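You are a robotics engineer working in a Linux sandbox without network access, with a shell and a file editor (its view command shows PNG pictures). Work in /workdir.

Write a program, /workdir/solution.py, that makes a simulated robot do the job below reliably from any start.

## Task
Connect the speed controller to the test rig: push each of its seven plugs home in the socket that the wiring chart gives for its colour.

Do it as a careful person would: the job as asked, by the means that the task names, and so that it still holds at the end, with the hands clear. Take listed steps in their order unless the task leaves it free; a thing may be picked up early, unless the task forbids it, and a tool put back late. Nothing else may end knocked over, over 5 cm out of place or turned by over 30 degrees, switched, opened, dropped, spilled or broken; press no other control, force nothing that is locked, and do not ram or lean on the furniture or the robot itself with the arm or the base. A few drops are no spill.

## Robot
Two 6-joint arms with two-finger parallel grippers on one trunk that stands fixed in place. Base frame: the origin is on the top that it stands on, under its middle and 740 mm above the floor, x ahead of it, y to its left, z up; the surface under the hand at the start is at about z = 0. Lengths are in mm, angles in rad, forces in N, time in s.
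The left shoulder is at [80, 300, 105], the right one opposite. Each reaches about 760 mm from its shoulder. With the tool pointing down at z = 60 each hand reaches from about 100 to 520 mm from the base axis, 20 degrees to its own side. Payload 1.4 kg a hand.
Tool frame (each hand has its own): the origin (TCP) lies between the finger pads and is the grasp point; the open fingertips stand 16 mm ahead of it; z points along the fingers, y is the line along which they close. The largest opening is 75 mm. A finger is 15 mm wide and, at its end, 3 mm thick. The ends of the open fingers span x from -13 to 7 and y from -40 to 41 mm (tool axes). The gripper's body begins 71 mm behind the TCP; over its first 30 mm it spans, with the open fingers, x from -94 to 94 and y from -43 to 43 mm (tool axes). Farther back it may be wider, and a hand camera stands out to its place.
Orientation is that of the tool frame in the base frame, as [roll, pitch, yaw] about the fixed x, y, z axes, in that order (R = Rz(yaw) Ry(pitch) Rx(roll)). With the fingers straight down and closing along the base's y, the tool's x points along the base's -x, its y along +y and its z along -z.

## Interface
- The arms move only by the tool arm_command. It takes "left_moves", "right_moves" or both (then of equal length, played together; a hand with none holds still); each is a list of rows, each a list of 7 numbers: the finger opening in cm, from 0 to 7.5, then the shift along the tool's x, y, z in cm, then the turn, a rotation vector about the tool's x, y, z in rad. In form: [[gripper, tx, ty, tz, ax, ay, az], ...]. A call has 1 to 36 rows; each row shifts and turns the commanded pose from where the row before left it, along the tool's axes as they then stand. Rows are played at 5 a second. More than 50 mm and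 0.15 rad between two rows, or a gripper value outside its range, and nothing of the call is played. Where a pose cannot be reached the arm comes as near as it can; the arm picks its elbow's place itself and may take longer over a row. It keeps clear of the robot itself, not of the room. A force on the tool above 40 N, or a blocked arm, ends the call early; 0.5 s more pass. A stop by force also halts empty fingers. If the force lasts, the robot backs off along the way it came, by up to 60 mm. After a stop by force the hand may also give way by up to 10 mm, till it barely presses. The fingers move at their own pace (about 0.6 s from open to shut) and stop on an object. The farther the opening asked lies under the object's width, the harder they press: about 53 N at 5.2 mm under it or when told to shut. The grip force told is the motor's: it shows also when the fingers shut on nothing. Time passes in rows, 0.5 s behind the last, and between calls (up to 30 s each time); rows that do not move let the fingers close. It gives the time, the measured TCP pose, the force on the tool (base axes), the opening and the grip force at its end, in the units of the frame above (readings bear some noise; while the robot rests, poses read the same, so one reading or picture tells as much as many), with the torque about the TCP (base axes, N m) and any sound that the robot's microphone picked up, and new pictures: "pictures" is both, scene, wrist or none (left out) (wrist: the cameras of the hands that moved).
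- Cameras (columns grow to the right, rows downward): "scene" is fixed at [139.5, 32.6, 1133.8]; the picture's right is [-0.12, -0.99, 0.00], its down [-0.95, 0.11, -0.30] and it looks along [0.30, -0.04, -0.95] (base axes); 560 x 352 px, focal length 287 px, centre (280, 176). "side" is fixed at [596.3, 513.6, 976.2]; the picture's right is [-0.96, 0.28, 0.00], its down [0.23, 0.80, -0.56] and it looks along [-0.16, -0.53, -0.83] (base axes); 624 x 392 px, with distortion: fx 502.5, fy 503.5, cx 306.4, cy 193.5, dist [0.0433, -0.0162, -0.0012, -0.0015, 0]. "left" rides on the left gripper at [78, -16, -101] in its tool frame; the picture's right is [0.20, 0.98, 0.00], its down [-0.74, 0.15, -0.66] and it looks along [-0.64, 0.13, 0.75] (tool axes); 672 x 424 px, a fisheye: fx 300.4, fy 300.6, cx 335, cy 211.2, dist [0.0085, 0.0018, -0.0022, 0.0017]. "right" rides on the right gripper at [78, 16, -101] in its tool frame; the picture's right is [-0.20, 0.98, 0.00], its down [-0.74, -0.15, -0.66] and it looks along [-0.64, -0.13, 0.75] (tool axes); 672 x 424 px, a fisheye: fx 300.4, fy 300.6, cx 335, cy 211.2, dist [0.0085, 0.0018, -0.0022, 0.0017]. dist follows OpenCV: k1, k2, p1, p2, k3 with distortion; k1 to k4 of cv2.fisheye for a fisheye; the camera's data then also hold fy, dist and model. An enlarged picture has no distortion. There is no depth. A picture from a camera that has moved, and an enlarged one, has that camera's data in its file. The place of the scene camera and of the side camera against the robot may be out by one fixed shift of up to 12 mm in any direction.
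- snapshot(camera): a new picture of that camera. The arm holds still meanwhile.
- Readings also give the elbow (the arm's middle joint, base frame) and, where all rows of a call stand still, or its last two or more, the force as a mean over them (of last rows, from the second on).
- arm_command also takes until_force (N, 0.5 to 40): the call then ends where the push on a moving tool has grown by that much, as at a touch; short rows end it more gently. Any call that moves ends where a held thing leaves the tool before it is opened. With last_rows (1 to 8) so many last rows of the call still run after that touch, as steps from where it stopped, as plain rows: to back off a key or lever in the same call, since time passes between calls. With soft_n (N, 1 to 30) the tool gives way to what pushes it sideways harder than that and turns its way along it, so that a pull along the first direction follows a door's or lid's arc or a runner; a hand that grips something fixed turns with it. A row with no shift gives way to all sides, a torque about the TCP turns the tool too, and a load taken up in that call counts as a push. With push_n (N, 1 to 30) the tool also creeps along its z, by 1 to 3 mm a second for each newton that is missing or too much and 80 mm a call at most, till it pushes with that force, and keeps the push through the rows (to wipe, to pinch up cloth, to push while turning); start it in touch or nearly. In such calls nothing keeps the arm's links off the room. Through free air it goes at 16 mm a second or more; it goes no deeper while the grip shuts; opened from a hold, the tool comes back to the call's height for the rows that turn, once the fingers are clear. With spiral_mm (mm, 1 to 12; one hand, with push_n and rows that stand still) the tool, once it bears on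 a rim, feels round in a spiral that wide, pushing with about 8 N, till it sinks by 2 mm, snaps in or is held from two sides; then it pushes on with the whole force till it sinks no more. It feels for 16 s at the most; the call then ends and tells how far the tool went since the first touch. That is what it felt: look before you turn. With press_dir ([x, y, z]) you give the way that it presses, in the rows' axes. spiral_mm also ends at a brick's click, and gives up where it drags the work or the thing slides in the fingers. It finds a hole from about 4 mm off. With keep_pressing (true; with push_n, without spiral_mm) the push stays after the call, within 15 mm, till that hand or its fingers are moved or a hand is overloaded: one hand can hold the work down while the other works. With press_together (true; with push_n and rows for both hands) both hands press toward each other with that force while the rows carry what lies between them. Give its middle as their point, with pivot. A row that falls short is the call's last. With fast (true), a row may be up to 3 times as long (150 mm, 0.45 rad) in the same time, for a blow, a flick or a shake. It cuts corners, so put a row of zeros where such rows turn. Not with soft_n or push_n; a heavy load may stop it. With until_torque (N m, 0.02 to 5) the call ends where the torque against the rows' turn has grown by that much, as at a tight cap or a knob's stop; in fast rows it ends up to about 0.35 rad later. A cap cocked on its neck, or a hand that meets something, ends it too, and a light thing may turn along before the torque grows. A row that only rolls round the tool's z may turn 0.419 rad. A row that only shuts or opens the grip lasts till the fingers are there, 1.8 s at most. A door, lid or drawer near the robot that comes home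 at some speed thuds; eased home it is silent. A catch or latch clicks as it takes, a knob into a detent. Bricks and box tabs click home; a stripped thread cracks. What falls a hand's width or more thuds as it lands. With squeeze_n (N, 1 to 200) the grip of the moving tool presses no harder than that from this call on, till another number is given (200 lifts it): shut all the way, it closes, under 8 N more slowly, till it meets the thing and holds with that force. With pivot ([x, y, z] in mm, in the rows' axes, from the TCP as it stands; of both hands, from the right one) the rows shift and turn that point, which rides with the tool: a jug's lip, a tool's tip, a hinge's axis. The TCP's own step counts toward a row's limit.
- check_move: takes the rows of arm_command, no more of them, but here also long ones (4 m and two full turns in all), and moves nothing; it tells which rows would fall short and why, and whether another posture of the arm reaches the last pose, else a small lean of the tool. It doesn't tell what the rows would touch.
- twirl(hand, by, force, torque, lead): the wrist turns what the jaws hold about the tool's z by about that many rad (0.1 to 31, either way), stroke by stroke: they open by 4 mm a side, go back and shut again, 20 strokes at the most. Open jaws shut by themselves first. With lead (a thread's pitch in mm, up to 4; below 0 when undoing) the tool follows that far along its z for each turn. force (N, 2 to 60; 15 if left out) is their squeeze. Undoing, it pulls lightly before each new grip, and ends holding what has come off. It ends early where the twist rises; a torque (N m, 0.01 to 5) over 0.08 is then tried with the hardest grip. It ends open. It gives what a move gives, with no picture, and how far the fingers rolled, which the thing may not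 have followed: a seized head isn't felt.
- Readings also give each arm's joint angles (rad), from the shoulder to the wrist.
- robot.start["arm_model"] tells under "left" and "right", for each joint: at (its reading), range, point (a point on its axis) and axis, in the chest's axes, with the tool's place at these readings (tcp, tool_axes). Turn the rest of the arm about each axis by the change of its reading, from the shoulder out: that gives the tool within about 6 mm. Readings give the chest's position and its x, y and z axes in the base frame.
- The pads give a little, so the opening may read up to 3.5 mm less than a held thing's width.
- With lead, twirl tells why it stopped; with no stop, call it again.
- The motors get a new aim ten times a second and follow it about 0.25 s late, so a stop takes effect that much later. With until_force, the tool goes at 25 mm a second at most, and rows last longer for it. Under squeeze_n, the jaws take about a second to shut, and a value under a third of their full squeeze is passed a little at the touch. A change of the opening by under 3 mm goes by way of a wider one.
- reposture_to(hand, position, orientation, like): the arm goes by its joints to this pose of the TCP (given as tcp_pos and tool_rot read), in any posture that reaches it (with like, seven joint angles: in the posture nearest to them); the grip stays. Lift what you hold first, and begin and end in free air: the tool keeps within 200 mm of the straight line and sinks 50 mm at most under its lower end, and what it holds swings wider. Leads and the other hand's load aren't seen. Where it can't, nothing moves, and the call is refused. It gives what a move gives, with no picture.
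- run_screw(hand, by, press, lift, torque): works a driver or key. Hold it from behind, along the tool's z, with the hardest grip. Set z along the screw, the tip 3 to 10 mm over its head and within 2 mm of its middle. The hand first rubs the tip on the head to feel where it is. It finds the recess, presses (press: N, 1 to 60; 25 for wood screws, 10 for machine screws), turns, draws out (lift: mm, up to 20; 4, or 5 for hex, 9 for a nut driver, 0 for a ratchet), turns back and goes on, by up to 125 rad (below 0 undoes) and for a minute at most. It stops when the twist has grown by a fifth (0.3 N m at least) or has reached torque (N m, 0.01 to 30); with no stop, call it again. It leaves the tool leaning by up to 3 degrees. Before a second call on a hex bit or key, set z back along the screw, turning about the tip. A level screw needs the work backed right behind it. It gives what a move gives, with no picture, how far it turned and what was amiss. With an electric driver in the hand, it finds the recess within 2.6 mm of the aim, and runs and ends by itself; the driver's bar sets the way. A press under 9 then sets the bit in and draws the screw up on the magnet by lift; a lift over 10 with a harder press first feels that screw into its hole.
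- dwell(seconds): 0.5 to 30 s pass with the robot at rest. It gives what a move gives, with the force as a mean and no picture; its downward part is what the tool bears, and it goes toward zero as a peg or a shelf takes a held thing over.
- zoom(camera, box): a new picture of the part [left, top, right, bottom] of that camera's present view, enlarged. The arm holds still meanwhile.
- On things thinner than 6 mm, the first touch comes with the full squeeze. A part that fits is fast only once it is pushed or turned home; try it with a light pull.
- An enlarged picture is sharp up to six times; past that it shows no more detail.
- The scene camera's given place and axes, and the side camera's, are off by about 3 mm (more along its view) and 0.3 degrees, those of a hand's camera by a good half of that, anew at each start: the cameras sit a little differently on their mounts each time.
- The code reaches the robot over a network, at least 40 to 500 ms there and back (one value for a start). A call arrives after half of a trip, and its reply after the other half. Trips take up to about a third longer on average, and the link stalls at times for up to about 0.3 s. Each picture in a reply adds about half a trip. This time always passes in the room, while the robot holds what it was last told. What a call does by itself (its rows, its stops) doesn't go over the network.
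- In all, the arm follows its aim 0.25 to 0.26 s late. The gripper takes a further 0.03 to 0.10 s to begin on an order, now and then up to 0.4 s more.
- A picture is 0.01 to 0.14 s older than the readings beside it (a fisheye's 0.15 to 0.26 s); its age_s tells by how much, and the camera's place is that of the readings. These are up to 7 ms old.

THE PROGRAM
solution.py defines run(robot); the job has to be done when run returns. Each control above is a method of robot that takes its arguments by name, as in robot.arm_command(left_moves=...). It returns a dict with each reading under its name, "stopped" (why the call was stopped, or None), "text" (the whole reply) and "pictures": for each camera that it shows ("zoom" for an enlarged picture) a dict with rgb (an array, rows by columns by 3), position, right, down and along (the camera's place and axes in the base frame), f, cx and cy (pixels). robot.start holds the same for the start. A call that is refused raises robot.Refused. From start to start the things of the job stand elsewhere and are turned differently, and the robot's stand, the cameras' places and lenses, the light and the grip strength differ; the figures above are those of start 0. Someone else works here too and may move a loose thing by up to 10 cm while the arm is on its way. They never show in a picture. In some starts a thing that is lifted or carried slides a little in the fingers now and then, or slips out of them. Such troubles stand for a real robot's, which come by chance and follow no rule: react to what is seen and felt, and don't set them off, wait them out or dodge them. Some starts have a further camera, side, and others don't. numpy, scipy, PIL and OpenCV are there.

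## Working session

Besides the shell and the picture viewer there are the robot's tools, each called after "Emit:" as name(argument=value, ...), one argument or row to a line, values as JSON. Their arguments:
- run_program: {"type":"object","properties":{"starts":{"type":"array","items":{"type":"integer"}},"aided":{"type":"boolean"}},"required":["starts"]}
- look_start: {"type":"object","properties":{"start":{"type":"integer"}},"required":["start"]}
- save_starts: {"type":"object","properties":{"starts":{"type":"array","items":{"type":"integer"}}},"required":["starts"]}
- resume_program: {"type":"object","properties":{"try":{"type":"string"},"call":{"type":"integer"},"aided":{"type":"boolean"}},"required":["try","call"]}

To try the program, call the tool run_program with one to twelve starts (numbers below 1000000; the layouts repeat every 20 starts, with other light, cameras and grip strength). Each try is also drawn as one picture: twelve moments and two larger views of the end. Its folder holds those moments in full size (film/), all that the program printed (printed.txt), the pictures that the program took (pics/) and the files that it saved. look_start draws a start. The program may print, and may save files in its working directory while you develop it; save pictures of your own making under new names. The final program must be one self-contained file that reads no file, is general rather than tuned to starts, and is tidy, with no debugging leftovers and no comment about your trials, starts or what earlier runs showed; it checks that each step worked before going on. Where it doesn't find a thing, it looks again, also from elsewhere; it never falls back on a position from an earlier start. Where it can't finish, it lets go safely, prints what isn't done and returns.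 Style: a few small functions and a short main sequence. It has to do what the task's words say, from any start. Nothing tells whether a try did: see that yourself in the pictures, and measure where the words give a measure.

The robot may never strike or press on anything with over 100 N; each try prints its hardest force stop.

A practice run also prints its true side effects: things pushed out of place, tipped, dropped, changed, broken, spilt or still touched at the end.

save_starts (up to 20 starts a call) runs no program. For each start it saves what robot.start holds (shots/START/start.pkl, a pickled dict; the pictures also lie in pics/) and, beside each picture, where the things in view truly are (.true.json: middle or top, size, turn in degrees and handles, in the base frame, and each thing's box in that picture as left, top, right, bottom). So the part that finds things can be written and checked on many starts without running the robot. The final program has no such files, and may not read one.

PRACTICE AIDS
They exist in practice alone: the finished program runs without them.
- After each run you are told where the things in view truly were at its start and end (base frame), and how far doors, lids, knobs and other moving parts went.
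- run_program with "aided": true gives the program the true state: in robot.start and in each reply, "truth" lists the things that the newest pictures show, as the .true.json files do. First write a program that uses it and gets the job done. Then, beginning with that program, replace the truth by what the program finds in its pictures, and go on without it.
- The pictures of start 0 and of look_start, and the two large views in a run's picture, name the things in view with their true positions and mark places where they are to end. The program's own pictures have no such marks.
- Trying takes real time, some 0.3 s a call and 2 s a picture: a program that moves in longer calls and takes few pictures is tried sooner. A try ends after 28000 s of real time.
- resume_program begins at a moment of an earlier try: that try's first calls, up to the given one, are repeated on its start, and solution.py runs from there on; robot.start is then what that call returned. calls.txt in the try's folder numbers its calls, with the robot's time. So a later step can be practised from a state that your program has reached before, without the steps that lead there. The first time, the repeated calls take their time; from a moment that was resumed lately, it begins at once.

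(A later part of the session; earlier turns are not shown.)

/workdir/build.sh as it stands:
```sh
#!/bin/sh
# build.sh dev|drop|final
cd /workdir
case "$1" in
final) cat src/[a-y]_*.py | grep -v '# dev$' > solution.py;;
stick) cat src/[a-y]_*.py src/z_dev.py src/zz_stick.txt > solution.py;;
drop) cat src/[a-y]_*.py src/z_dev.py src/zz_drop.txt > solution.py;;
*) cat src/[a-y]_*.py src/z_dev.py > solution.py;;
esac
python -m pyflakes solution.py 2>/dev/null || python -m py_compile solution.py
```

Emit:
run_program(
  starts=[91,92,97,125,75,76,79,80,81,83,84,87],
)

```text
start 91: the program ran to its end; ended at 569 s after 280 calls; force stops 0; side effects: none; picture: runs/021_start91/film.png
truly, at the start (base frame, mm): green loom lead middle [321.0, -101.0, 4.0]; green loom plug middle [370.0, -25.0, 8.0], turned -4.0 degrees; purple loom lead middle [305.0, -149.0, 4.0]; purple loom plug middle [379.0, -113.0, 8.0], turned 8.0 degrees; yellow loom lead middle [262.0, -162.0, 4.0]; yellow loom plug middle [374.0, -223.0, 8.0], turned -92.0 degrees; orange loom lead middle [291.0, -193.0, 6.0]; orange loom plug middle [437.0, -297.0, 8.0], turned -94.0 degrees; blue loom lead middle [317.0, 135.0, 4.0]; blue loom plug middle [345.0, 45.0, 8.0], turned -179.0 degrees; red loom lead middle [342.0, 178.0, 4.0]; red loom plug middle [450.0, 116.0, 8.0], turned 177.0 degrees; white loom lead middle [290.0, 218.0, 4.0]; white loom plug middle [446.0, 267.0, 8.0], turned -97.0 degrees; scrap tray middle [335.0, 480.0, 13.0], turned -93.0 degrees; brass thumb nut middle [285.0, 662.0, 110.0], turned -90.0 degrees
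truly, at the end (base frame, mm): green loom lead middle [359.0, -83.0, 14.0]; green loom plug middle [483.0, -55.0, 38.0], turned -90.0 degrees; purple loom lead middle [330.0, -156.0, 11.0]; purple loom plug middle [483.0, -205.0, 38.0], turned -90.0 degrees; yellow loom lead middle [335.0, -125.0, 13.0]; yellow loom plug middle [483.0, -130.0, 38.0], turned -90.0 degrees; orange loom lead middle [350.0, -15.0, 12.0]; orange loom plug middle [483.0, 95.0, 38.0], turned -90.0 degrees; blue loom lead middle [346.0, 159.0, 15.0]; blue loom plug middle [483.0, 170.0, 38.0], turned -91.0 degrees; red loom lead middle [352.0, 109.0, 9.0]; red loom plug middle [483.0, 20.0, 38.0], turned -91.0 degrees; white loom lead middle [314.0, 205.0, 11.0]; white loom plug middle [483.0, 245.0, 38.0], turned -90.0 degrees; scrap tray middle [335.0, 480.0, 13.0], turned -93.0 degrees; brass thumb nut middle [285.0, 662.0, 110.0], turned -90.0 degrees
All seven plugs are home.
elbow room 95 brp(y)pgywoo cpu 56 s, robot 568 s, calls 280, pictures 73

start 92: the program ran to its end; ended at 607 s after 277 calls; force stops 0; side effects: none; picture: runs/021_start92/film.png
truly, at the start (base frame, mm): green loom lead middle [301.0, -110.0, 4.0]; green loom plug middle [335.0, -45.0, 8.0], turned 3.0 degrees; purple loom lead middle [309.0, -143.0, 4.0]; purple loom plug middle [391.0, -97.0, 8.0], turned -1.0 degrees; yellow loom lead middle [296.0, -153.0, 4.0]; yellow loom plug middle [435.0, -202.0, 8.0], turned -91.0 degrees; orange loom lead middle [241.0, -190.0, 4.0]; orange loom plug middle [360.0, -263.0, 8.0], turned -83.0 degrees; blue loom lead middle [306.0, 136.0, 4.0]; blue loom plug middle [327.0, 48.0, 8.0], turned -176.0 degrees; red loom lead middle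 [297.0, 192.0, 4.0]; red loom plug middle [380.0, 137.0, 8.0], turned -179.0 degrees; white loom lead middle [272.0, 214.0, 4.0]; white loom plug middle [416.0, 254.0, 8.0], turned -88.0 degrees; scrap tray middle [335.0, 480.0, 13.0], turned -93.0 degrees; brass thumb nut middle [285.0, 662.0, 110.0], turned -90.0 degrees
truly, at the end (base frame, mm): green loom lead middle [360.0, -83.0, 14.0]; green loom plug middle [483.0, -55.0, 38.0], turned -90.0 degrees; purple loom lead middle [329.0, -156.0, 12.0]; purple loom plug middle [483.0, -205.0, 38.0], turned -90.0 degrees; yellow loom lead middle [332.0, -124.0, 15.0]; yellow loom plug middle [483.0, -130.0, 38.0], turned -90.0 degrees; orange loom lead middle [348.0, -15.0, 13.0]; orange loom plug middle [483.0, 95.0, 38.0], turned -89.0 degrees; blue loom lead middle [346.0, 158.0, 15.0]; blue loom plug middle [483.0, 170.0, 38.0], turned -90.0 degrees; red loom lead middle [350.0, 109.0, 10.0]; red loom plug middle [483.0, 20.0, 38.0], turned -90.0 degrees; white loom lead middle [317.0, 206.0, 11.0]; white loom plug middle [483.0, 245.0, 38.0], turned -90.0 degrees; scrap tray middle [335.0, 480.0, 13.0], turned -93.0 degrees; motor end cover middle [285.0, 700.0, 92.0], turned -90.0 degrees
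All seven plugs are home.
elbow room 99 b(r)bp(y)pgrywoo cpu 62 s, robot 607 s, calls 277, pictures 72

start 97: the program ran to its end; ended at 549 s after 303 calls; force stops 0; side effects: none; picture: runs/021_start97/film.png
truly, at the start (base frame, mm): green loom lead middle [304.0, -99.0, 4.0]; green loom plug middle [332.0, -19.0, 8.0], turned -7.0 degrees; purple loom lead middle [341.0, -129.0, 4.0]; purple loom plug middle [444.0, -77.0, 8.0], turned 4.0 degrees; yellow loom lead middle [290.0, -155.0, 4.0]; yellow loom plug middle [423.0, -199.0, 8.0], turned -85.0 degrees; orange loom lead middle [257.0, -193.0, 4.0]; orange loom plug middle [387.0, -284.0, 8.0], turned -96.0 degrees; blue loom lead middle [329.0, 149.0, 4.0]; blue loom plug middle [384.0, 79.0, 8.0], turned 177.0 degrees; red loom lead middle [345.0, 189.0, 4.0]; red loom plug middle [454.0, 148.0, 8.0], turned 174.0 degrees; white loom lead middle [295.0, 226.0, 4.0]; white loom plug middle [447.0, 305.0, 8.0], turned -95.0 degrees; scrap tray middle [335.0, 480.0, 13.0], turned -93.0 degrees; brass thumb nut middle [285.0, 662.0, 110.0], turned -90.0 degrees
truly, at the end (base frame, mm): green loom lead middle [359.0, -83.0, 14.0]; green loom plug middle [483.0, -55.0, 38.0], turned -90.0 degrees; purple loom lead middle [330.0, -154.0, 11.0]; purple loom plug middle [483.0, -205.0, 38.0], turned -89.0 degrees; yellow loom lead middle [331.0, -124.0, 15.0]; yellow loom plug middle [483.0, -130.0, 38.0], turned -90.0 degrees; orange loom lead middle [348.0, -15.0, 12.0]; orange loom plug middle [483.0, 95.0, 38.0], turned -90.0 degrees; blue loom lead middle [347.0, 159.0, 15.0]; blue loom plug middle [483.0, 170.0, 38.0], turned -90.0 degrees; red loom lead middle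 [351.0, 109.0, 10.0]; red loom plug middle [483.0, 20.0, 38.0], turned -91.0 degrees; white loom lead middle [314.0, 205.0, 10.0]; white loom plug middle [483.0, 245.0, 38.0], turned -90.0 degrees; scrap tray middle [335.0, 480.0, 13.0], turned -93.0 degrees; brass thumb nut middle [285.0, 662.0, 110.0], turned -90.0 degrees
red plug: the left arm was stopped: stopped in row 5 (left hand): the held thing left the tool; the commanded pose is now the measured one
All seven plugs are home.
elbow room 91 b(r)bp(y)pgrrywoo cpu 66 s, robot 549 s, calls 303, pictures 75

start 125: the program ran to its end; ended at 544 s after 266 calls; force stops 0; side effects: none; picture: runs/021_start125/film.png
truly, at the start (base frame, mm): green loom lead middle [225.0, -83.0, 4.0]; green loom plug middle [257.0, 11.0, 8.0], turned -4.0 degrees; purple loom lead middle [212.0, -151.0, 4.0]; purple loom plug middle [297.0, -123.0, 8.0], turned 4.0 degrees; yellow loom lead middle [192.0, -160.0, 4.0]; yellow loom plug middle [325.0, -227.0, 8.0], turned -91.0 degrees; orange loom lead middle [161.0, -190.0, 4.0]; orange loom plug middle [296.0, -265.0, 8.0], turned -89.0 degrees; blue loom lead middle [209.0, 153.0, 4.0]; blue loom plug middle [247.0, 85.0, 8.0], turned 175.0 degrees; red loom lead middle [210.0, 197.0, 4.0]; red loom plug middle [293.0, 151.0, 8.0], turned 174.0 degrees; white loom lead middle [186.0, 231.0, 4.0]; white loom plug middle [332.0, 326.0, 8.0], turned -91.0 degrees; scrap tray middle [235.0, 480.0, 13.0], turned -93.0 degrees; motor leaflet middle [489.0, 700.0, 133.0], turned -90.0 degrees
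truly, at the end (base frame, mm): green loom lead middle [257.0, -83.0, 14.0]; green loom plug middle [383.0, -55.0, 38.0], turned -90.0 degrees; purple loom lead middle [230.0, -156.0, 11.0]; purple loom plug middle [383.0, -205.0, 38.0], turned -90.0 degrees; yellow loom lead middle [231.0, -124.0, 15.0]; yellow loom plug middle [383.0, -130.0, 38.0], turned -90.0 degrees; orange loom lead middle [247.0, -14.0, 12.0]; orange loom plug middle [383.0, 95.0, 38.0], turned -90.0 degrees; blue loom lead middle [247.0, 159.0, 15.0]; blue loom plug middle [383.0, 170.0, 38.0], turned -90.0 degrees; red loom lead middle [251.0, 109.0, 10.0]; red loom plug middle [383.0, 20.0, 38.0], turned -90.0 degrees; white loom lead middle [214.0, 204.0, 10.0]; white loom plug middle [383.0, 245.0, 38.0], turned -90.0 degrees; scrap tray middle [235.0, 480.0, 13.0], turned -93.0 degrees; brass thumb nut middle [185.0, 662.0, 110.0], turned -90.0 degrees
All seven plugs are home.
elbow room 62 gb(r)brp(y)pyow cpu 70 s, robot 544 s, calls 266, pictures 71

start 75: the program ran to its end; ended at 553 s after 284 calls; force stops 0; side effects: none; picture: runs/021_start75/film.png
truly, at the start (base frame, mm): green loom lead middle [314.0, -97.0, 4.0]; green loom plug middle [339.0, -15.0, 8.0], turned 3.0 degrees; purple loom lead middle [338.0, -137.0, 4.0]; purple loom plug middle [440.0, -92.0, 8.0], turned 0.0 degrees; yellow loom lead middle [287.0, -162.0, 4.0]; yellow loom plug middle [416.0, -226.0, 8.0], turned -89.0 degrees; orange loom lead middle [258.0, -191.0, 4.0]; orange loom plug middle [389.0, -265.0, 8.0], turned -84.0 degrees; blue loom lead middle [322.0, 148.0, 4.0]; blue loom plug middle [374.0, 75.0, 8.0], turned -179.0 degrees; red loom lead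 middle [293.0, 201.0, 4.0]; red loom plug middle [382.0, 163.0, 8.0], turned -174.0 degrees; white loom lead middle [273.0, 219.0, 4.0]; white loom plug middle [419.0, 273.0, 8.0], turned -89.0 degrees; scrap tray middle [335.0, 480.0, 13.0], turned -93.0 degrees; brass thumb nut middle [285.0, 662.0, 110.0], turned -90.0 degrees
truly, at the end (base frame, mm): green loom lead middle [359.0, -83.0, 14.0]; green loom plug middle [483.0, -55.0, 38.0], turned -90.0 degrees; purple loom lead middle [330.0, -156.0, 11.0]; purple loom plug middle [483.0, -205.0, 38.0], turned -89.0 degrees; yellow loom lead middle [332.0, -124.0, 15.0]; yellow loom plug middle [483.0, -130.0, 38.0], turned -90.0 degrees; orange loom lead middle [349.0, -15.0, 12.0]; orange loom plug middle [483.0, 95.0, 38.0], turned -90.0 degrees; blue loom lead middle [347.0, 159.0, 14.0]; blue loom plug middle [483.0, 170.0, 38.0], turned -90.0 degrees; red loom lead middle [351.0, 109.0, 10.0]; red loom plug middle [483.0, 20.0, 38.0], turned -90.0 degrees; white loom lead middle [316.0, 205.0, 11.0]; white loom plug middle [483.0, 245.0, 38.0], turned -89.0 degrees; scrap tray middle [335.0, 480.0, 13.0], turned -93.0 degrees; brass thumb nut middle [285.0, 662.0, 110.0], turned -90.0 degrees
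All seven plugs are home.
elbow room 101 b(r)bp(y)pgrywoo cpu 64 s, robot 553 s, calls 284, pictures 72

start 76: the program ran to its end; ended at 550 s after 305 calls; force stops 0; side effects: none; picture: runs/021_start76/film.png
truly, at the start (base frame, mm): green loom lead middle [312.0, -103.0, 4.0]; green loom plug middle [353.0, -27.0, 8.0], turned -4.0 degrees; purple loom lead middle [328.0, -149.0, 4.0]; purple loom plug middle [430.0, -123.0, 8.0], turned -2.0 degrees; yellow loom lead middle [267.0, -159.0, 4.0]; yellow loom plug middle [385.0, -218.0, 8.0], turned -94.0 degrees; orange loom lead middle [252.0, -191.0, 4.0]; orange loom plug middle [379.0, -271.0, 8.0], turned -91.0 degrees; blue loom lead middle [319.0, 138.0, 4.0]; blue loom plug middle [356.0, 51.0, 8.0], turned 180.0 degrees; red loom lead middle [303.0, 196.0, 4.0]; red loom plug middle [399.0, 149.0, 8.0], turned -173.0 degrees; white loom lead middle [267.0, 232.0, 4.0]; white loom plug middle [402.0, 319.0, 8.0], turned -98.0 degrees; scrap tray middle [335.0, 480.0, 13.0], turned -93.0 degrees; brass thumb nut middle [285.0, 662.0, 110.0], turned -90.0 degrees
truly, at the end (base frame, mm): green loom lead middle [360.0, -83.0, 14.0]; green loom plug middle [483.0, -55.0, 38.0], turned -89.0 degrees; purple loom lead middle [331.0, -157.0, 11.0]; purple loom plug middle [483.0, -205.0, 38.0], turned -89.0 degrees; yellow loom lead middle [333.0, -125.0, 15.0]; yellow loom plug middle [483.0, -130.0, 38.0], turned -90.0 degrees; orange loom lead middle [349.0, -15.0, 13.0]; orange loom plug middle [483.0, 95.0, 38.0], turned -90.0 degrees; blue loom lead middle [346.0, 158.0, 15.0]; blue loom plug middle [483.0, 170.0, 38.0], turned -90.0 degrees; red loom lead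 middle [351.0, 109.0, 10.0]; red loom plug middle [483.0, 20.0, 38.0], turned -90.0 degrees; white loom lead middle [314.0, 205.0, 11.0]; white loom plug middle [483.0, 245.0, 38.0], turned -90.0 degrees; scrap tray middle [335.0, 480.0, 13.0], turned -93.0 degrees; brass thumb nut middle [285.0, 662.0, 110.0], turned -90.0 degrees
All seven plugs are home.
elbow room 85 b(r)bgrp(y)pyoow cpu 67 s, robot 550 s, calls 305, pictures 76

start 79: the program ran to its end; ended at 501 s after 271 calls; force stops 0; side effects: none; picture: runs/021_start79/film.png
truly, at the start (base frame, mm): green loom lead middle [319.0, -143.0, 4.0]; green loom plug middle [360.0, -58.0, 8.0], turned -7.0 degrees; purple loom lead middle [345.0, -170.0, 4.0]; purple loom plug middle [453.0, -104.0, 8.0], turned -7.0 degrees; yellow loom lead middle [299.0, -211.0, 4.0]; yellow loom plug middle [434.0, -282.0, 8.0], turned -94.0 degrees; orange loom lead middle [261.0, -249.0, 4.0]; orange loom plug middle [386.0, -356.0, 8.0], turned -87.0 degrees; blue loom lead middle [314.0, 110.0, 4.0]; blue loom plug middle [373.0, 53.0, 8.0], turned -177.0 degrees; red loom lead middle [318.0, 145.0, 4.0]; red loom plug middle [413.0, 102.0, 8.0], turned 175.0 degrees; white loom lead middle [253.0, 178.0, 4.0]; white loom plug middle [384.0, 256.0, 8.0], turned -91.0 degrees; scrap tray middle [335.0, 430.0, 13.0], turned -93.0 degrees; motor leaflet middle [589.0, 650.0, 133.0], turned -90.0 degrees
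truly, at the end (base frame, mm): green loom lead middle [358.0, -133.0, 14.0]; green loom plug middle [483.0, -105.0, 38.0], turned -90.0 degrees; purple loom lead middle [330.0, -206.0, 11.0]; purple loom plug middle [483.0, -255.0, 38.0], turned -90.0 degrees; yellow loom lead middle [331.0, -174.0, 15.0]; yellow loom plug middle [483.0, -180.0, 38.0], turned -90.0 degrees; orange loom lead middle [346.0, -63.0, 12.0]; orange loom plug middle [483.0, 45.0, 38.0], turned -90.0 degrees; blue loom lead middle [347.0, 109.0, 15.0]; blue loom plug middle [483.0, 120.0, 38.0], turned -90.0 degrees; red loom lead middle [350.0, 58.0, 10.0]; red loom plug middle [483.0, -30.0, 38.0], turned -90.0 degrees; white loom lead middle [316.0, 155.0, 11.0]; white loom plug middle [483.0, 195.0, 38.0], turned -90.0 degrees; scrap tray middle [335.0, 430.0, 13.0], turned -93.0 degrees
All seven plugs are home.
elbow room 114 p(y)pgb(r)brywo cpu 55 s, robot 501 s, calls 271, pictures 69

start 80: the program ran to its end; ended at 562 s after 305 calls; force stops 0; side effects: none; picture: runs/021_start80/film.png
truly, at the start (base frame, mm): green loom lead middle [304.0, -110.0, 4.0]; green loom plug middle [338.0, -46.0, 8.0], turned 3.0 degrees; purple loom lead middle [333.0, -127.0, 4.0]; purple loom plug middle [435.0, -69.0, 8.0], turned 1.0 degrees; yellow loom lead middle [260.0, -160.0, 4.0]; yellow loom plug middle [373.0, -212.0, 8.0], turned -86.0 degrees; orange loom lead middle [255.0, -187.0, 4.0]; orange loom plug middle [388.0, -254.0, 8.0], turned -92.0 degrees; blue loom lead middle [311.0, 144.0, 4.0]; blue loom plug middle [342.0, 63.0, 8.0], turned 180.0 degrees; red loom lead middle [298.0, 185.0, 4.0]; red loom plug middle [378.0, 117.0, 8.0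], turned -178.0 degrees; white loom lead middle [272.0, 217.0, 4.0]; white loom plug middle [417.0, 267.0, 8.0], turned -87.0 degrees; scrap tray middle [335.0, 480.0, 13.0], turned -93.0 degrees; motor leaflet middle [589.0, 700.0, 133.0], turned -90.0 degrees
truly, at the end (base frame, mm): green loom lead middle [360.0, -84.0, 13.0]; green loom plug middle [483.0, -55.0, 38.0], turned -89.0 degrees; purple loom lead middle [328.0, -152.0, 11.0]; purple loom plug middle [483.0, -205.0, 38.0], turned -90.0 degrees; yellow loom lead middle [334.0, -125.0, 15.0]; yellow loom plug middle [483.0, -130.0, 38.0], turned -90.0 degrees; orange loom lead middle [349.0, -15.0, 13.0]; orange loom plug middle [483.0, 95.0, 38.0], turned -90.0 degrees; blue loom lead middle [346.0, 159.0, 15.0]; blue loom plug middle [483.0, 170.0, 38.0], turned -90.0 degrees; red loom lead middle [351.0, 109.0, 10.0]; red loom plug middle [483.0, 20.0, 38.0], turned -90.0 degrees; white loom lead middle [317.0, 205.0, 11.0]; white loom plug middle [483.0, 245.0, 38.0], turned -89.0 degrees; scrap tray middle [335.0, 480.0, 13.0], turned -93.0 degrees
All seven plugs are home.
elbow room 72 b(r)bp(y)pgrywoo cpu 63 s, robot 562 s, calls 305, pictures 74

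start 81: the program ran to its end; ended at 467 s after 274 calls; force stops 0; side effects: none; picture: runs/021_start81/film.png
truly, at the start (base frame, mm): green loom lead middle [314.0, -101.0, 4.0]; green loom plug middle [355.0, -23.0, 8.0], turned -6.0 degrees; purple loom lead middle [340.0, -139.0, 4.0]; purple loom plug middle [448.0, -102.0, 8.0], turned -3.0 degrees; yellow loom lead middle [263.0, -156.0, 4.0]; yellow loom plug middle [379.0, -203.0, 8.0], turned -89.0 degrees; orange loom lead middle [244.0, -191.0, 4.0]; orange loom plug middle [365.0, -272.0, 8.0], turned -92.0 degrees; blue loom lead middle [309.0, 155.0, 4.0]; blue loom plug middle [357.0, 89.0, 8.0], turned -178.0 degrees; red loom lead middle [322.0, 177.0, 4.0]; red loom plug middle [412.0, 103.0, 8.0], turned 177.0 degrees; white loom lead middle [276.0, 232.0, 4.0]; white loom plug middle [415.0, 321.0, 8.0], turned -97.0 degrees; scrap tray middle [335.0, 480.0, 13.0], turned -93.0 degrees; brass thumb nut middle [285.0, 662.0, 110.0], turned -90.0 degrees
truly, at the end (base frame, mm): green loom lead middle [359.0, -83.0, 14.0]; green loom plug middle [483.0, -55.0, 38.0], turned -90.0 degrees; purple loom lead middle [330.0, -156.0, 11.0]; purple loom plug middle [483.0, -205.0, 38.0], turned -89.0 degrees; yellow loom lead middle [333.0, -125.0, 15.0]; yellow loom plug middle [483.0, -130.0, 38.0], turned -90.0 degrees; orange loom lead middle [349.0, -15.0, 13.0]; orange loom plug middle [483.0, 95.0, 38.0], turned -90.0 degrees; blue loom lead middle [347.0, 159.0, 15.0]; blue loom plug middle [483.0, 170.0, 38.0], turned -90.0 degrees; red loom lead middle [351.0, 109.0, 11.0]; red loom plug middle [483.0, 20.0, 38.0], turned -90.0 degrees; white loom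 lead middle [314.0, 205.0, 10.0]; white loom plug middle [483.0, 245.0, 38.0], turned -90.0 degrees; scrap tray middle [335.0, 480.0, 13.0], turned -93.0 degrees; brass thumb nut middle [285.0, 662.0, 110.0], turned -90.0 degrees
All seven plugs are home.
elbow room 77 brp(y)pgyoow cpu 62 s, robot 467 s, calls 274, pictures 73

start 83: the program ran to its end; ended at 527 s after 279 calls; force stops 0; side effects: none; picture: runs/021_start83/film.png
truly, at the start (base frame, mm): green loom lead middle [327.0, -95.0, 4.0]; green loom plug middle [369.0, -14.0, 8.0], turned 3.0 degrees; purple loom lead middle [317.0, -140.0, 4.0]; purple loom plug middle [402.0, -91.0, 8.0], turned 1.0 degrees; yellow loom lead middle [281.0, -161.0, 4.0]; yellow loom plug middle [407.0, -218.0, 8.0], turned -84.0 degrees; orange loom lead middle [269.0, -196.0, 4.0]; orange loom plug middle [404.0, -299.0, 8.0], turned -93.0 degrees; blue loom lead middle [313.0, 136.0, 4.0]; blue loom plug middle [346.0, 48.0, 8.0], turned -172.0 degrees; red loom lead middle [313.0, 183.0, 4.0]; red loom plug middle [405.0, 115.0, 8.0], turned -174.0 degrees; white loom lead middle [278.0, 231.0, 4.0]; white loom plug middle [421.0, 322.0, 8.0], turned -88.0 degrees; scrap tray middle [335.0, 480.0, 13.0], turned -93.0 degrees; brass thumb nut middle [285.0, 662.0, 110.0], turned -90.0 degrees
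truly, at the end (base frame, mm): green loom lead middle [358.0, -83.0, 14.0]; green loom plug middle [483.0, -55.0, 38.0], turned -89.0 degrees; purple loom lead middle [330.0, -156.0, 12.0]; purple loom plug middle [483.0, -205.0, 38.0], turned -90.0 degrees; yellow loom lead middle [332.0, -124.0, 15.0]; yellow loom plug middle [483.0, -130.0, 38.0], turned -90.0 degrees; orange loom lead middle [348.0, -15.0, 12.0]; orange loom plug middle [483.0, 95.0, 38.0], turned -90.0 degrees; blue loom lead middle [346.0, 158.0, 15.0]; blue loom plug middle [483.0, 170.0, 38.0], turned -90.0 degrees; red loom lead middle [351.0, 109.0, 10.0]; red loom plug middle [483.0, 20.0, 38.0], turned -89.0 degrees; white loom lead middle [314.0, 204.0, 11.0]; white loom plug middle [483.0, 245.0, 38.0], turned -90.0 degrees; scrap tray middle [335.0, 480.0, 13.0], turned -93.0 degrees; brass thumb nut middle [285.0, 662.0, 110.0], turned -90.0 degrees
All seven plugs are home.
elbow room 105 b(r)brp(y)pgywoo cpu 64 s, robot 527 s, calls 279, pictures 72

start 84: the program ran to its end; ended at 482 s after 272 calls; force stops 0; side effects: none; picture: runs/021_start84/film.png
truly, at the start (base frame, mm): green loom lead middle [329.0, -86.0, 4.0]; green loom plug middle [372.0, 4.0, 8.0], turned -4.0 degrees; purple loom lead middle [314.0, -150.0, 4.0]; purple loom plug middle [399.0, -119.0, 8.0], turned 5.0 degrees; yellow loom lead middle [288.0, -157.0, 4.0]; yellow loom plug middle [420.0, -215.0, 8.0], turned -96.0 degrees; orange loom lead middle [256.0, -189.0, 4.0]; orange loom plug middle [387.0, -257.0, 8.0], turned -88.0 degrees; blue loom lead middle [308.0, 161.0, 4.0]; blue loom plug middle [364.0, 106.0, 8.0], turned -177.0 degrees; red loom lead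 middle [332.0, 179.0, 4.0]; red loom plug middle [433.0, 114.0, 8.0], turned 176.0 degrees; white loom lead middle [274.0, 221.0, 4.0]; white loom plug middle [419.0, 280.0, 8.0], turned -91.0 degrees; scrap tray middle [335.0, 480.0, 13.0], turned -93.0 degrees; brass thumb nut middle [285.0, 662.0, 110.0], turned -90.0 degrees
truly, at the end (base frame, mm): green loom lead middle [358.0, -83.0, 14.0]; green loom plug middle [483.0, -55.0, 38.0], turned -90.0 degrees; purple loom lead middle [330.0, -156.0, 11.0]; purple loom plug middle [483.0, -205.0, 38.0], turned -90.0 degrees; yellow loom lead middle [332.0, -124.0, 15.0]; yellow loom plug middle [483.0, -130.0, 38.0], turned -90.0 degrees; orange loom lead middle [348.0, -15.0, 12.0]; orange loom plug middle [483.0, 95.0, 38.0], turned -90.0 degrees; blue loom lead middle [348.0, 159.0, 15.0]; blue loom plug middle [483.0, 170.0, 38.0], turned -90.0 degrees; red loom lead middle [349.0, 108.0, 9.0]; red loom plug middle [483.0, 20.0, 38.0], turned -90.0 degrees; white loom lead middle [316.0, 205.0, 11.0]; white loom plug middle [483.0, 245.0, 38.0], turned -90.0 degrees; scrap tray middle [335.0, 480.0, 13.0], turned -93.0 degrees; brass thumb nut middle [285.0, 662.0, 110.0], turned -90.0 degrees
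All seven plugs are home.
elbow room 72 gbrp(y)pywoo cpu 59 s, robot 482 s, calls 272, pictures 69

start 87: the program ran to its end; ended at 587 s after 276 calls; force stops 0; side effects: none; picture: runs/021_start87/film.png
truly, at the start (base frame, mm): green loom lead middle [332.0, -34.0, 4.0]; green loom plug middle [362.0, 58.0, 8.0], turned 8.0 degrees; purple loom lead middle [350.0, -84.0, 4.0]; purple loom plug middle [453.0, -42.0, 8.0], turned 5.0 degrees; yellow loom lead middle [304.0, -104.0, 4.0]; yellow loom plug middle [444.0, -150.0, 8.0], turned -84.0 degrees; orange loom lead middle [246.0, -138.0, 4.0]; orange loom plug middle [369.0, -199.0, 8.0], turned -83.0 degrees; blue loom lead middle [305.0, 196.0, 4.0]; blue loom plug middle [329.0, 119.0, 8.0], turned 175.0 degrees; red loom lead middle [309.0, 240.0, 4.0]; red loom plug middle [391.0, 182.0, 8.0], turned 176.0 degrees; white loom lead middle [278.0, 271.0, 4.0]; white loom plug middle [427.0, 328.0, 8.0], turned -93.0 degrees; scrap tray middle [335.0, 530.0, 13.0], turned -93.0 degrees
truly, at the end (base frame, mm): green loom lead middle [358.0, -33.0, 14.0]; green loom plug middle [483.0, -5.0, 38.0], turned -89.0 degrees; purple loom lead middle [330.0, -106.0, 11.0]; purple loom plug middle [483.0, -155.0, 38.0], turned -90.0 degrees; yellow loom lead middle [332.0, -74.0, 14.0]; yellow loom plug middle [483.0, -80.0, 38.0], turned -90.0 degrees; orange loom lead middle [348.0, 35.0, 12.0]; orange loom plug middle [483.0, 145.0, 38.0], turned -90.0 degrees; blue loom lead middle [346.0, 208.0, 15.0]; blue loom plug middle [483.0, 220.0, 38.0], turned -90.0 degrees; red loom lead middle [351.0, 159.0, 10.0]; red loom plug middle [483.0, 70.0, 38.0], turned -90.0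 degrees; white loom lead middle [315.0, 255.0, 11.0]; white loom plug middle [483.0, 295.0, 38.0], turned -90.0 degrees; scrap tray middle [335.0, 530.0, 13.0], turned -93.0 degrees
All seven plugs are home.
elbow room 26 b(r)bp(y)pgrywoo cpu 70 s, robot 587 s, calls 276, pictures 76
```

```bash
cd /workdir && rm -rf src_021 && cp -r src src_021 && grep -B8 -A28 '!!' runs/021_start97/notes.txt | grep -v "see.*white" | cut -c1-220; cat t_notes.py; python t_notes.py 021 | cut -c1-200 | head -60
```

```text
== red subject red left blockers []
    rig [149] 1.00 [-1.4  0.5 -0.4  0.1  0.3 -0.1]
    see [149] red 0.83 [ -48.1   87.8    8.1   -0.  -103.5]
    rig [151] 0.90 [ 0.8  0.8 -0.3 -0.   0.3 -0. ]
    plug [151] 0.85 [ 1.  -0.6  0.2 -0.7  0.6  0.6] opening 36
    closed 20.1 [-0.8 -0.6 -1.9 -0.3 -0.1 -0.1]
  *[154] 289s stopped in row 5 (left hand): the held thing left the tool; the commanded pose is now the measured one 
!! red the left arm was stopped: stopped in row 5 (left hand): the held thing left the tool; the commanded pose is now the measured one
    rig [159] 0.99 [-0.9  0.3 -0.6  0.1  0.2  0. ]
    see [159] red 0.85 [ -49.3   88.8    8.2    0.  -106.2]
== red subject red left blockers []
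    rig [161] 0.99 [-0.2 -0.7 -0.7  0.1  0.2  0.2]
    see [161] red 0.84 [ -49.2   89.     8.2    0.  -106.1]
    rig [163] 0.88 [-0.1  0.4  0.   0.1  0.3  0. ]
    plug [163] 0.83 [ 1.3 -0.8  0.1 -0.6  0.5 -0.2] opening 36
    closed 20.0 [ 0.1 -0.7 -1.6 -0.1  0.   0. ]
    carried [-0.3  0.8 -0.2] gap 20.0
    in hand [169] 0.93/0.71 [ 0.1 -0.1 -2.7  0.4] gap 20.0
    rig [170] 0.94 [ 0.3  0.8  0.3 -0.2  0.1 -0.1]
    in hand [172] 0.99/0.73 [ 0.8 -0.1 -3.1  0.5] gap 19.9
    rig [173] 0.96 [ 1.  -1.5 -0.7  0.1  0.   0.2]
    tip [-13.7  -0.6  -0.1] 0
    press [-11.   0.   0.] (1, 2, 2) tip [-9.9  1.1  0.3] [-2.7  0.2  0. ]
    press [-11.   -0.8  -0.2] (1, 2, 2) tip [-9.8  1.1  0.3] [-2.5  0.4 -0.4]
    press [-8.  -1.5 -0.4] (3, 4, 4) tip [-7.4  1.6  0.7] [-5.9  0.9  0.7]
    press [-6.  -2.6 -0.9] (5, 6, 6, 6) tip [-4.6  2.2  0.9] [-7.5  1.  -0.4]
  *[178] 330s  heard: snap
    press [0 0 0] (15.0, 15.0, 0) tip [-0.9  0.8 -0.1] [-2.9  2.8 -0.5]
    press [-0.9  0.8 -0.1] (-4.0, -4.0) tip [-3.9 -2.9 -0.8] [ 2.   0.4 -0.7]
    press [-0.9  0.8 -0.1] (0, 0) tip [-0.9  0.7  0.3] [-1.2 -0.9  2. ]
    press [0 0 0] (8, 8, 0, 0) tip [-0.7  0.8  0.3] [-0.2  0.4 -0.5]
== yellow subject yellow right blockers []
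    rig [187] 0.99 [-2.3 -0.4 -0.8 -0.3  0.1  0. ]
    see [187] orange 0.7 [-108.1 -303.4    8.    -0.    -5.6]
import sys,re
# nt.py RUN first last : compact notes
run=sys.argv[1];a,b=int(sys.argv[2]),int(sys.argv[3]);n=0;cur=None
for l in open(f'runs/{run}/notes.txt'):
    m=re.search(r'\[(\d+)\]',l)
    if m: n=int(m.group(1))
    if l.startswith('=='): cur=l.split()[3]
    if not a<=n<=b or l.startswith(('    rig','    press','    tip')): continue
    if l.startswith('    see') and cur and cur not in l: continue
    if l.startswith('    truth'):
        m=re.search(r"\('%s'.*?\)"%cur,l)
        if not m: continue
        l='    truth '+m.group(0)
    print(re.sub(' +',' ',l.rstrip())[:120])Traceback (most recent call last):
  File "/workdir/t_notes.py", line 3, in <module>
    run=sys.argv[1];a,b=int(sys.argv[2]),int(sys.argv[3]);n=0;cur=None
                            ~~~~~~~~^^^
IndexError: list index out of range
```

```bash
cd /workdir && cat > t_stats.py <<'E'
import glob,re,sys,numpy as np
np.set_printoptions(precision=2,suppress=True,linewidth=200)
D={};odd=[]
num=lambda s:list(map(float,re.findall(r'-?\d+\.?\d*',s)))
for f in sorted(g for p in sys.argv[1:] for g in glob.glob(f'runs/{p}*/notes.txt')):
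    n=0;r=f[5:-10]
    for l in open(f):
        s=l.strip();v=num(s)
        if s.startswith('=='): cur=s.split()[3]
        if s.startswith('closed'):
            D.setdefault('closed',[]).append(v)
            if np.abs(v[1:4]).max()>3: odd.append((r,cur,s))
        if s.startswith('in hand') and 'None' not in s:
            D.setdefault('inhand',[]).append(v[1:])
            if v[2]<.6 or v[1]<.35 or abs(v[5])>4.5 or abs(v[6])>7: odd.append((r,cur,s))
        if s.startswith('plug'):
            D.setdefault('plug',[]).append(v[1:8])
            if v[1]<.45: odd.append((r,cur,s))
        if s.startswith('check'):
            if 'None' in s: odd.append((r,s))
            else:
                D.setdefault('check',[]).append(v[1:])
                if v[3]<-1.3 or abs(v[4])>1.2: odd.append((r,s))
        if s.startswith('tip'): n=0
        if s.startswith('press'): n+=1
        if 'snap' in s: D.setdefault('presses',[]).append([n])
        if s.startswith('*') and 'snap' not in s or s.startswith('!!'): odd.append((r,s[:150]))
        if s.startswith('press') and ('(18.0' in s or '(21.0' in s): odd.append((r,cur,s))
        if s.startswith('carried'): D.setdefault('carried',[]).append(v)
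        if s.startswith('chart'): D.setdefault('chart',[]).append([min(v[-6:]),min(np.subtract(v[-6:],v[-12:-6]))])
        if s.startswith('rig') and len(v)>1 and v[1]<.7: odd.append((r,s))
for k,v in D.items():
    v=np.array(v);print(k,len(v));print('  min',v.min(0));print('  med',np.median(v,0));print('  max',v.max(0))
print(np.bincount(np.ravel(D['presses']).astype(int)))
for o in odd: print(*o)
E
python t_stats.py 021
```

```text
chart 12
  min [81. 11.]
  med [89. 17.]
  max [93. 19.]
plug 116
  min [ 0.5 -0.8 -1.2 -0.6 -0.7 -0.4 -4.9]
  med [ 0.74  1.    0.05  0.   -0.1   0.4  -0.2 ]
  max [1.15 3.3  3.6  0.6  0.5  0.8  6.9 ]
closed 117
  min [19.7 -3.4 -3.  -2.1 -0.6 -0.7 -0.7]
  med [20.1  0.   0.1  0.   0.  -0.1  0. ]
  max [20.5  1.5  2.6  1.4  0.5  0.3  0.4]
carried 115
  min [-3.4 -1.8 -1.3 19.5]
  med [-0.1  0.1  0.2 20.1]
  max [ 1.2  1.4  4.5 20.5]
inhand 176
  min [ 0.64  0.59 -3.5  -0.4  -4.8  -1.7  19.7 ]
  med [ 0.99  0.82 -0.3   0.    0.9   0.75 20.1 ]
  max [ 1.18  0.94  1.2   0.5   2.4   2.1  20.5 ]
presses 84
  min [3]
  med [3.]
  max [5]
check 86
  min [ 0.61  0.85 -1.8  -0.6   0.  ]
  med [ 0.87  1.   -0.3   0.1   0.  ]
  max [1.06 1.   0.3  0.7  0.  ]
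[ 0  0  0 49 33  2]
021_start125 rig [200] 0.23 [ -5.7 -14.2  -8.2  -1.4  -0.7   1.6]
021_start125 rig [200] 0.00 [ 0. -0.  0.  0. -0. -0.]
021_start75 rig [228] 0.00 [-11.  -15.1   1.2   2.6   0.5  -3. ]
021_start75 rig [228] 0.00 [ 0.  0.  0. -0.  0. -0.]
021_start76 yellow closed 20.1 [-3.4  1.7 -1.5 -0.4 -0.7  0.1]
021_start76 rig [213] 0.00 [-10.6 -15.3   1.5  -1.3  -0.3   1.5]
021_start76 rig [213] 0.00 [-0.  0.  0. -0.  0.  0.]
021_start76 rig [253] 0.00 [ 12.8 -15.8   0.5   1.3  -0.3  -1.5]
021_start79 rig [206] 0.05 [ 10.1 -15.7  -1.8   2.6  -0.6  -3. ]
021_start79 rig [232] 0.64 [ -4.6 -29.5  -0.3  -0.    0.7  -0.3]
021_start79 rig [234] 0.00 [  5.6  -9.7 -10.2  -2.6  -0.5   3. ]
021_start79 rig [234] 0.00 [ 0.  0.  0. -0.  0. -0.]
021_start80 rig [237] 0.00 [ -8.1 -14.4   3.8   2.6   0.5  -3. ]
021_start80 rig [237] 0.00 [-0. -0.  0.  0. -0.  0.]
021_start80 check [286] red 0.86/0.85 [-1.8  0.2 -0. ]
021_start80 check [288] red 0.87/0.94 [-1.7  0.3 -0. ]
021_start81 rig [199] 0.00 [-16.5 -15.5  -3.5   2.6   0.5  -3. ]
021_start81 rig [199] 0.00 [-0. -0.  0. -0.  0.  0.]
021_start83 purple in hand [124] 0.70/0.59 [ 0.4 -0.1  1.1 -0.4] gap 20.0
021_start83 rig [226] 0.00 [-2.4 -5.  10.3 -2.6 -0.5  3. ]
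021_start83 rig [226] 0.00 [-0.  0.  0.  0.  0. -0.]
021_start84 rig [164] 0.37 [13.3  0.4 -2.6 -2.4 -0.7  3. ]
021_start84 rig [222] 0.00 [-11.8 -14.9   0.6   2.6   0.5  -3. ]
021_start84 rig [222] 0.00 [-0.  0.  0. -0. -0.  0.]
021_start87 rig [226] 0.32 [-5.2  4.2  6.4 -2.8 -0.6  3. ]
021_start91 red in hand [87] 1.08/0.67 [-1.  -0.2 -4.6  1.8] gap 20.3
021_start91 red in hand [91] 1.05/0.80 [-0.2 -0.1 -4.8  1.4] gap 20.3
021_start91 rig [170] 0.00 [ -6.7 -14.1  -8.2  -0.   -0.    0. ]
021_start91 rig [227] 0.00 [ -1.3 -12.5  10.   -2.6  -0.5   3. ]
021_start91 rig [227] 0.00 [-0. -0.  0. -0. -0. -0.]
021_start92 rig [224] 0.00 [-15.4 -15.9  -2.8   2.6   0.5  -3. ]
021_start97 *[154] 289s stopped in row 5 (left hand): the held thing left the tool; the commanded pose is now the measured one
021_start97 !! red the left arm was stopped: stopped in row 5 (left hand): the held thing left the tool; the commanded pose is now the measured one
021_start97 rig [244] 0.00 [-2.8 -5.2 10.  -2.6 -0.5  3. ]
```

```bash
cd /workdir && cat src/zz_drop.txt; cat runs/015_start*/printed.txt | cut -c1-150 | uniq -c | head -50
```

```text
# ---- fault injection: open the fingers part way through some carries
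DROP=dict(n=0,rng=None,left=3)
_play2=Arm.play
def play2(s,targets,**k):
    if DROP['rng'] is None: DROP['rng']=np.random.default_rng(int(s.robot.start['pictures']['scene']['rgb'].sum())%100000)
    r=DROP['rng']
    if 'until_force' in k and len(targets)>10 and s.holds_plug() and DROP['left'] and r.random()<0.4:
        DROP['left']-=1;cut=int(len(targets)*r.uniform(0.25,0.98))
        _play2(s,targets[:cut],**k);s.opening=26;_play2(s,[s.command]*3);s.opening=0;_play2(s,[s.command]*3)
        note('!! DROP at',tw(s.tool()@inv(GRIP))[[0,1,2,5]]);return 'dropped on purpose'
    return _play2(s,targets,**k)
Arm.play=play2
_note_look=look_over
def look_over(job,arm,*a,**k):
    v=_note_look(job,arm,*a,**k)
    try: T=[(t['name'].split()[0],np.round(apply(inv(arm.bench),t['centre'])).astype(int).tolist(),t.get('yaw'),t.get('tilt'),t.get('foot_top_z')) for t in (arm.robot.truth['things'] if isinstance(arm.robot.truth,dict) else arm.robot.truth) if 'plug' in t['name'] and t['name'].split()[0] not in job.home] if arm.robot.truth else ''
    except Exception as e: T=repr(e)+str(arm.robot.truth)[:300]
    if any(job.setbacks.values()): note('    truth [%d]'%v.n,T)
    return v
      1 blue plug: the left arm was stopped: dropped on purpose
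      1 yellow plug: the right arm was stopped: dropped on purpose
      1 purple plug: the right arm was stopped: dropped on purpose
      1 orange plug: the left arm was stopped: stopped in row 17 (left hand): the force on the tool changed by as much as was asked; the commanded pose now li
      1 orange plug: the left arm was stopped: stopped in row 16 (left hand): the force on the tool changed by as much as was asked; the commanded pose now li
      1 orange plug: the fingers did not close on the plug alone
      1 orange plug: the left arm was stopped: stopped in row 15 (left hand): the force on the tool changed by as much as was asked; the commanded pose now li
      1 orange plug: it is no longer where it was
      1 orange plug: the fingers did not close on the plug alone
      1 orange plug: the left arm was stopped: stopped in row 14 (left hand): the force on the tool changed by as much as was asked; the commanded pose now li
      1 orange plug: the left arm was stopped: stopped in row 10 (left hand): the force on the tool changed by as much as was asked; the commanded pose now li
      1 orange plug: it slipped on the way
     10 yellow plug: the hand cannot get at it
      1 Not connected: orange, yellow
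      1 elbow room 68 b(r)bbp(y)pgp(o)prywoooooooooyyyyyyyyyy cpu 330 s, robot 1311 s, calls 613, pictures 174
      3 red plug: the left arm was stopped: dropped on purpose
      1 All seven plugs are home.
      1 elbow room 19 gb(r)brrp(y)pwyoor cpu 75 s, robot 563 s, calls 327, pictures 80
      1 green plug: the right arm was stopped: dropped on purpose
      2 blue plug: the left arm was stopped: dropped on purpose
      1 blue plug: it does not sit well in the fingers
      1 blue plug: it is no longer where it was
      1 Not connected: blue
      1 elbow room 69 gbbbp(y)pygwroob cpu 125 s, robot 721 s, calls 428, pictures 124
      1 red plug: the left arm was stopped: dropped on purpose
      2 blue plug: the left arm was stopped: dropped on purpose
      1 blue plug: it does not sit well in the fingers
      1 All seven plugs are home.
      1 elbow room 34 gb(r)bbbp(y)pywrob cpu 94 s, robot 583 s, calls 330, pictures 86
      3 yellow plug: the right arm was stopped: dropped on purpose
      1 All seven plugs are home.
      1 elbow room 151 b(r)bp(y)pgryyywooy cpu 96 s, robot 657 s, calls 320, pictures 81
      1 white plug: the left arm was stopped: dropped on purpose
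      1 All seven plugs are home.
      1 elbow room 24 b(r)bp(y)pgrywwoo cpu 73 s, robot 603 s, calls 302, pictures 79
```

```bash
cd /workdir && sed -i "s/left=3/left=2/; s/r.random()<0.4/r.random()<0.3/" src/zz_drop.txt && ./build.sh drop
```

```text
(no output)
```

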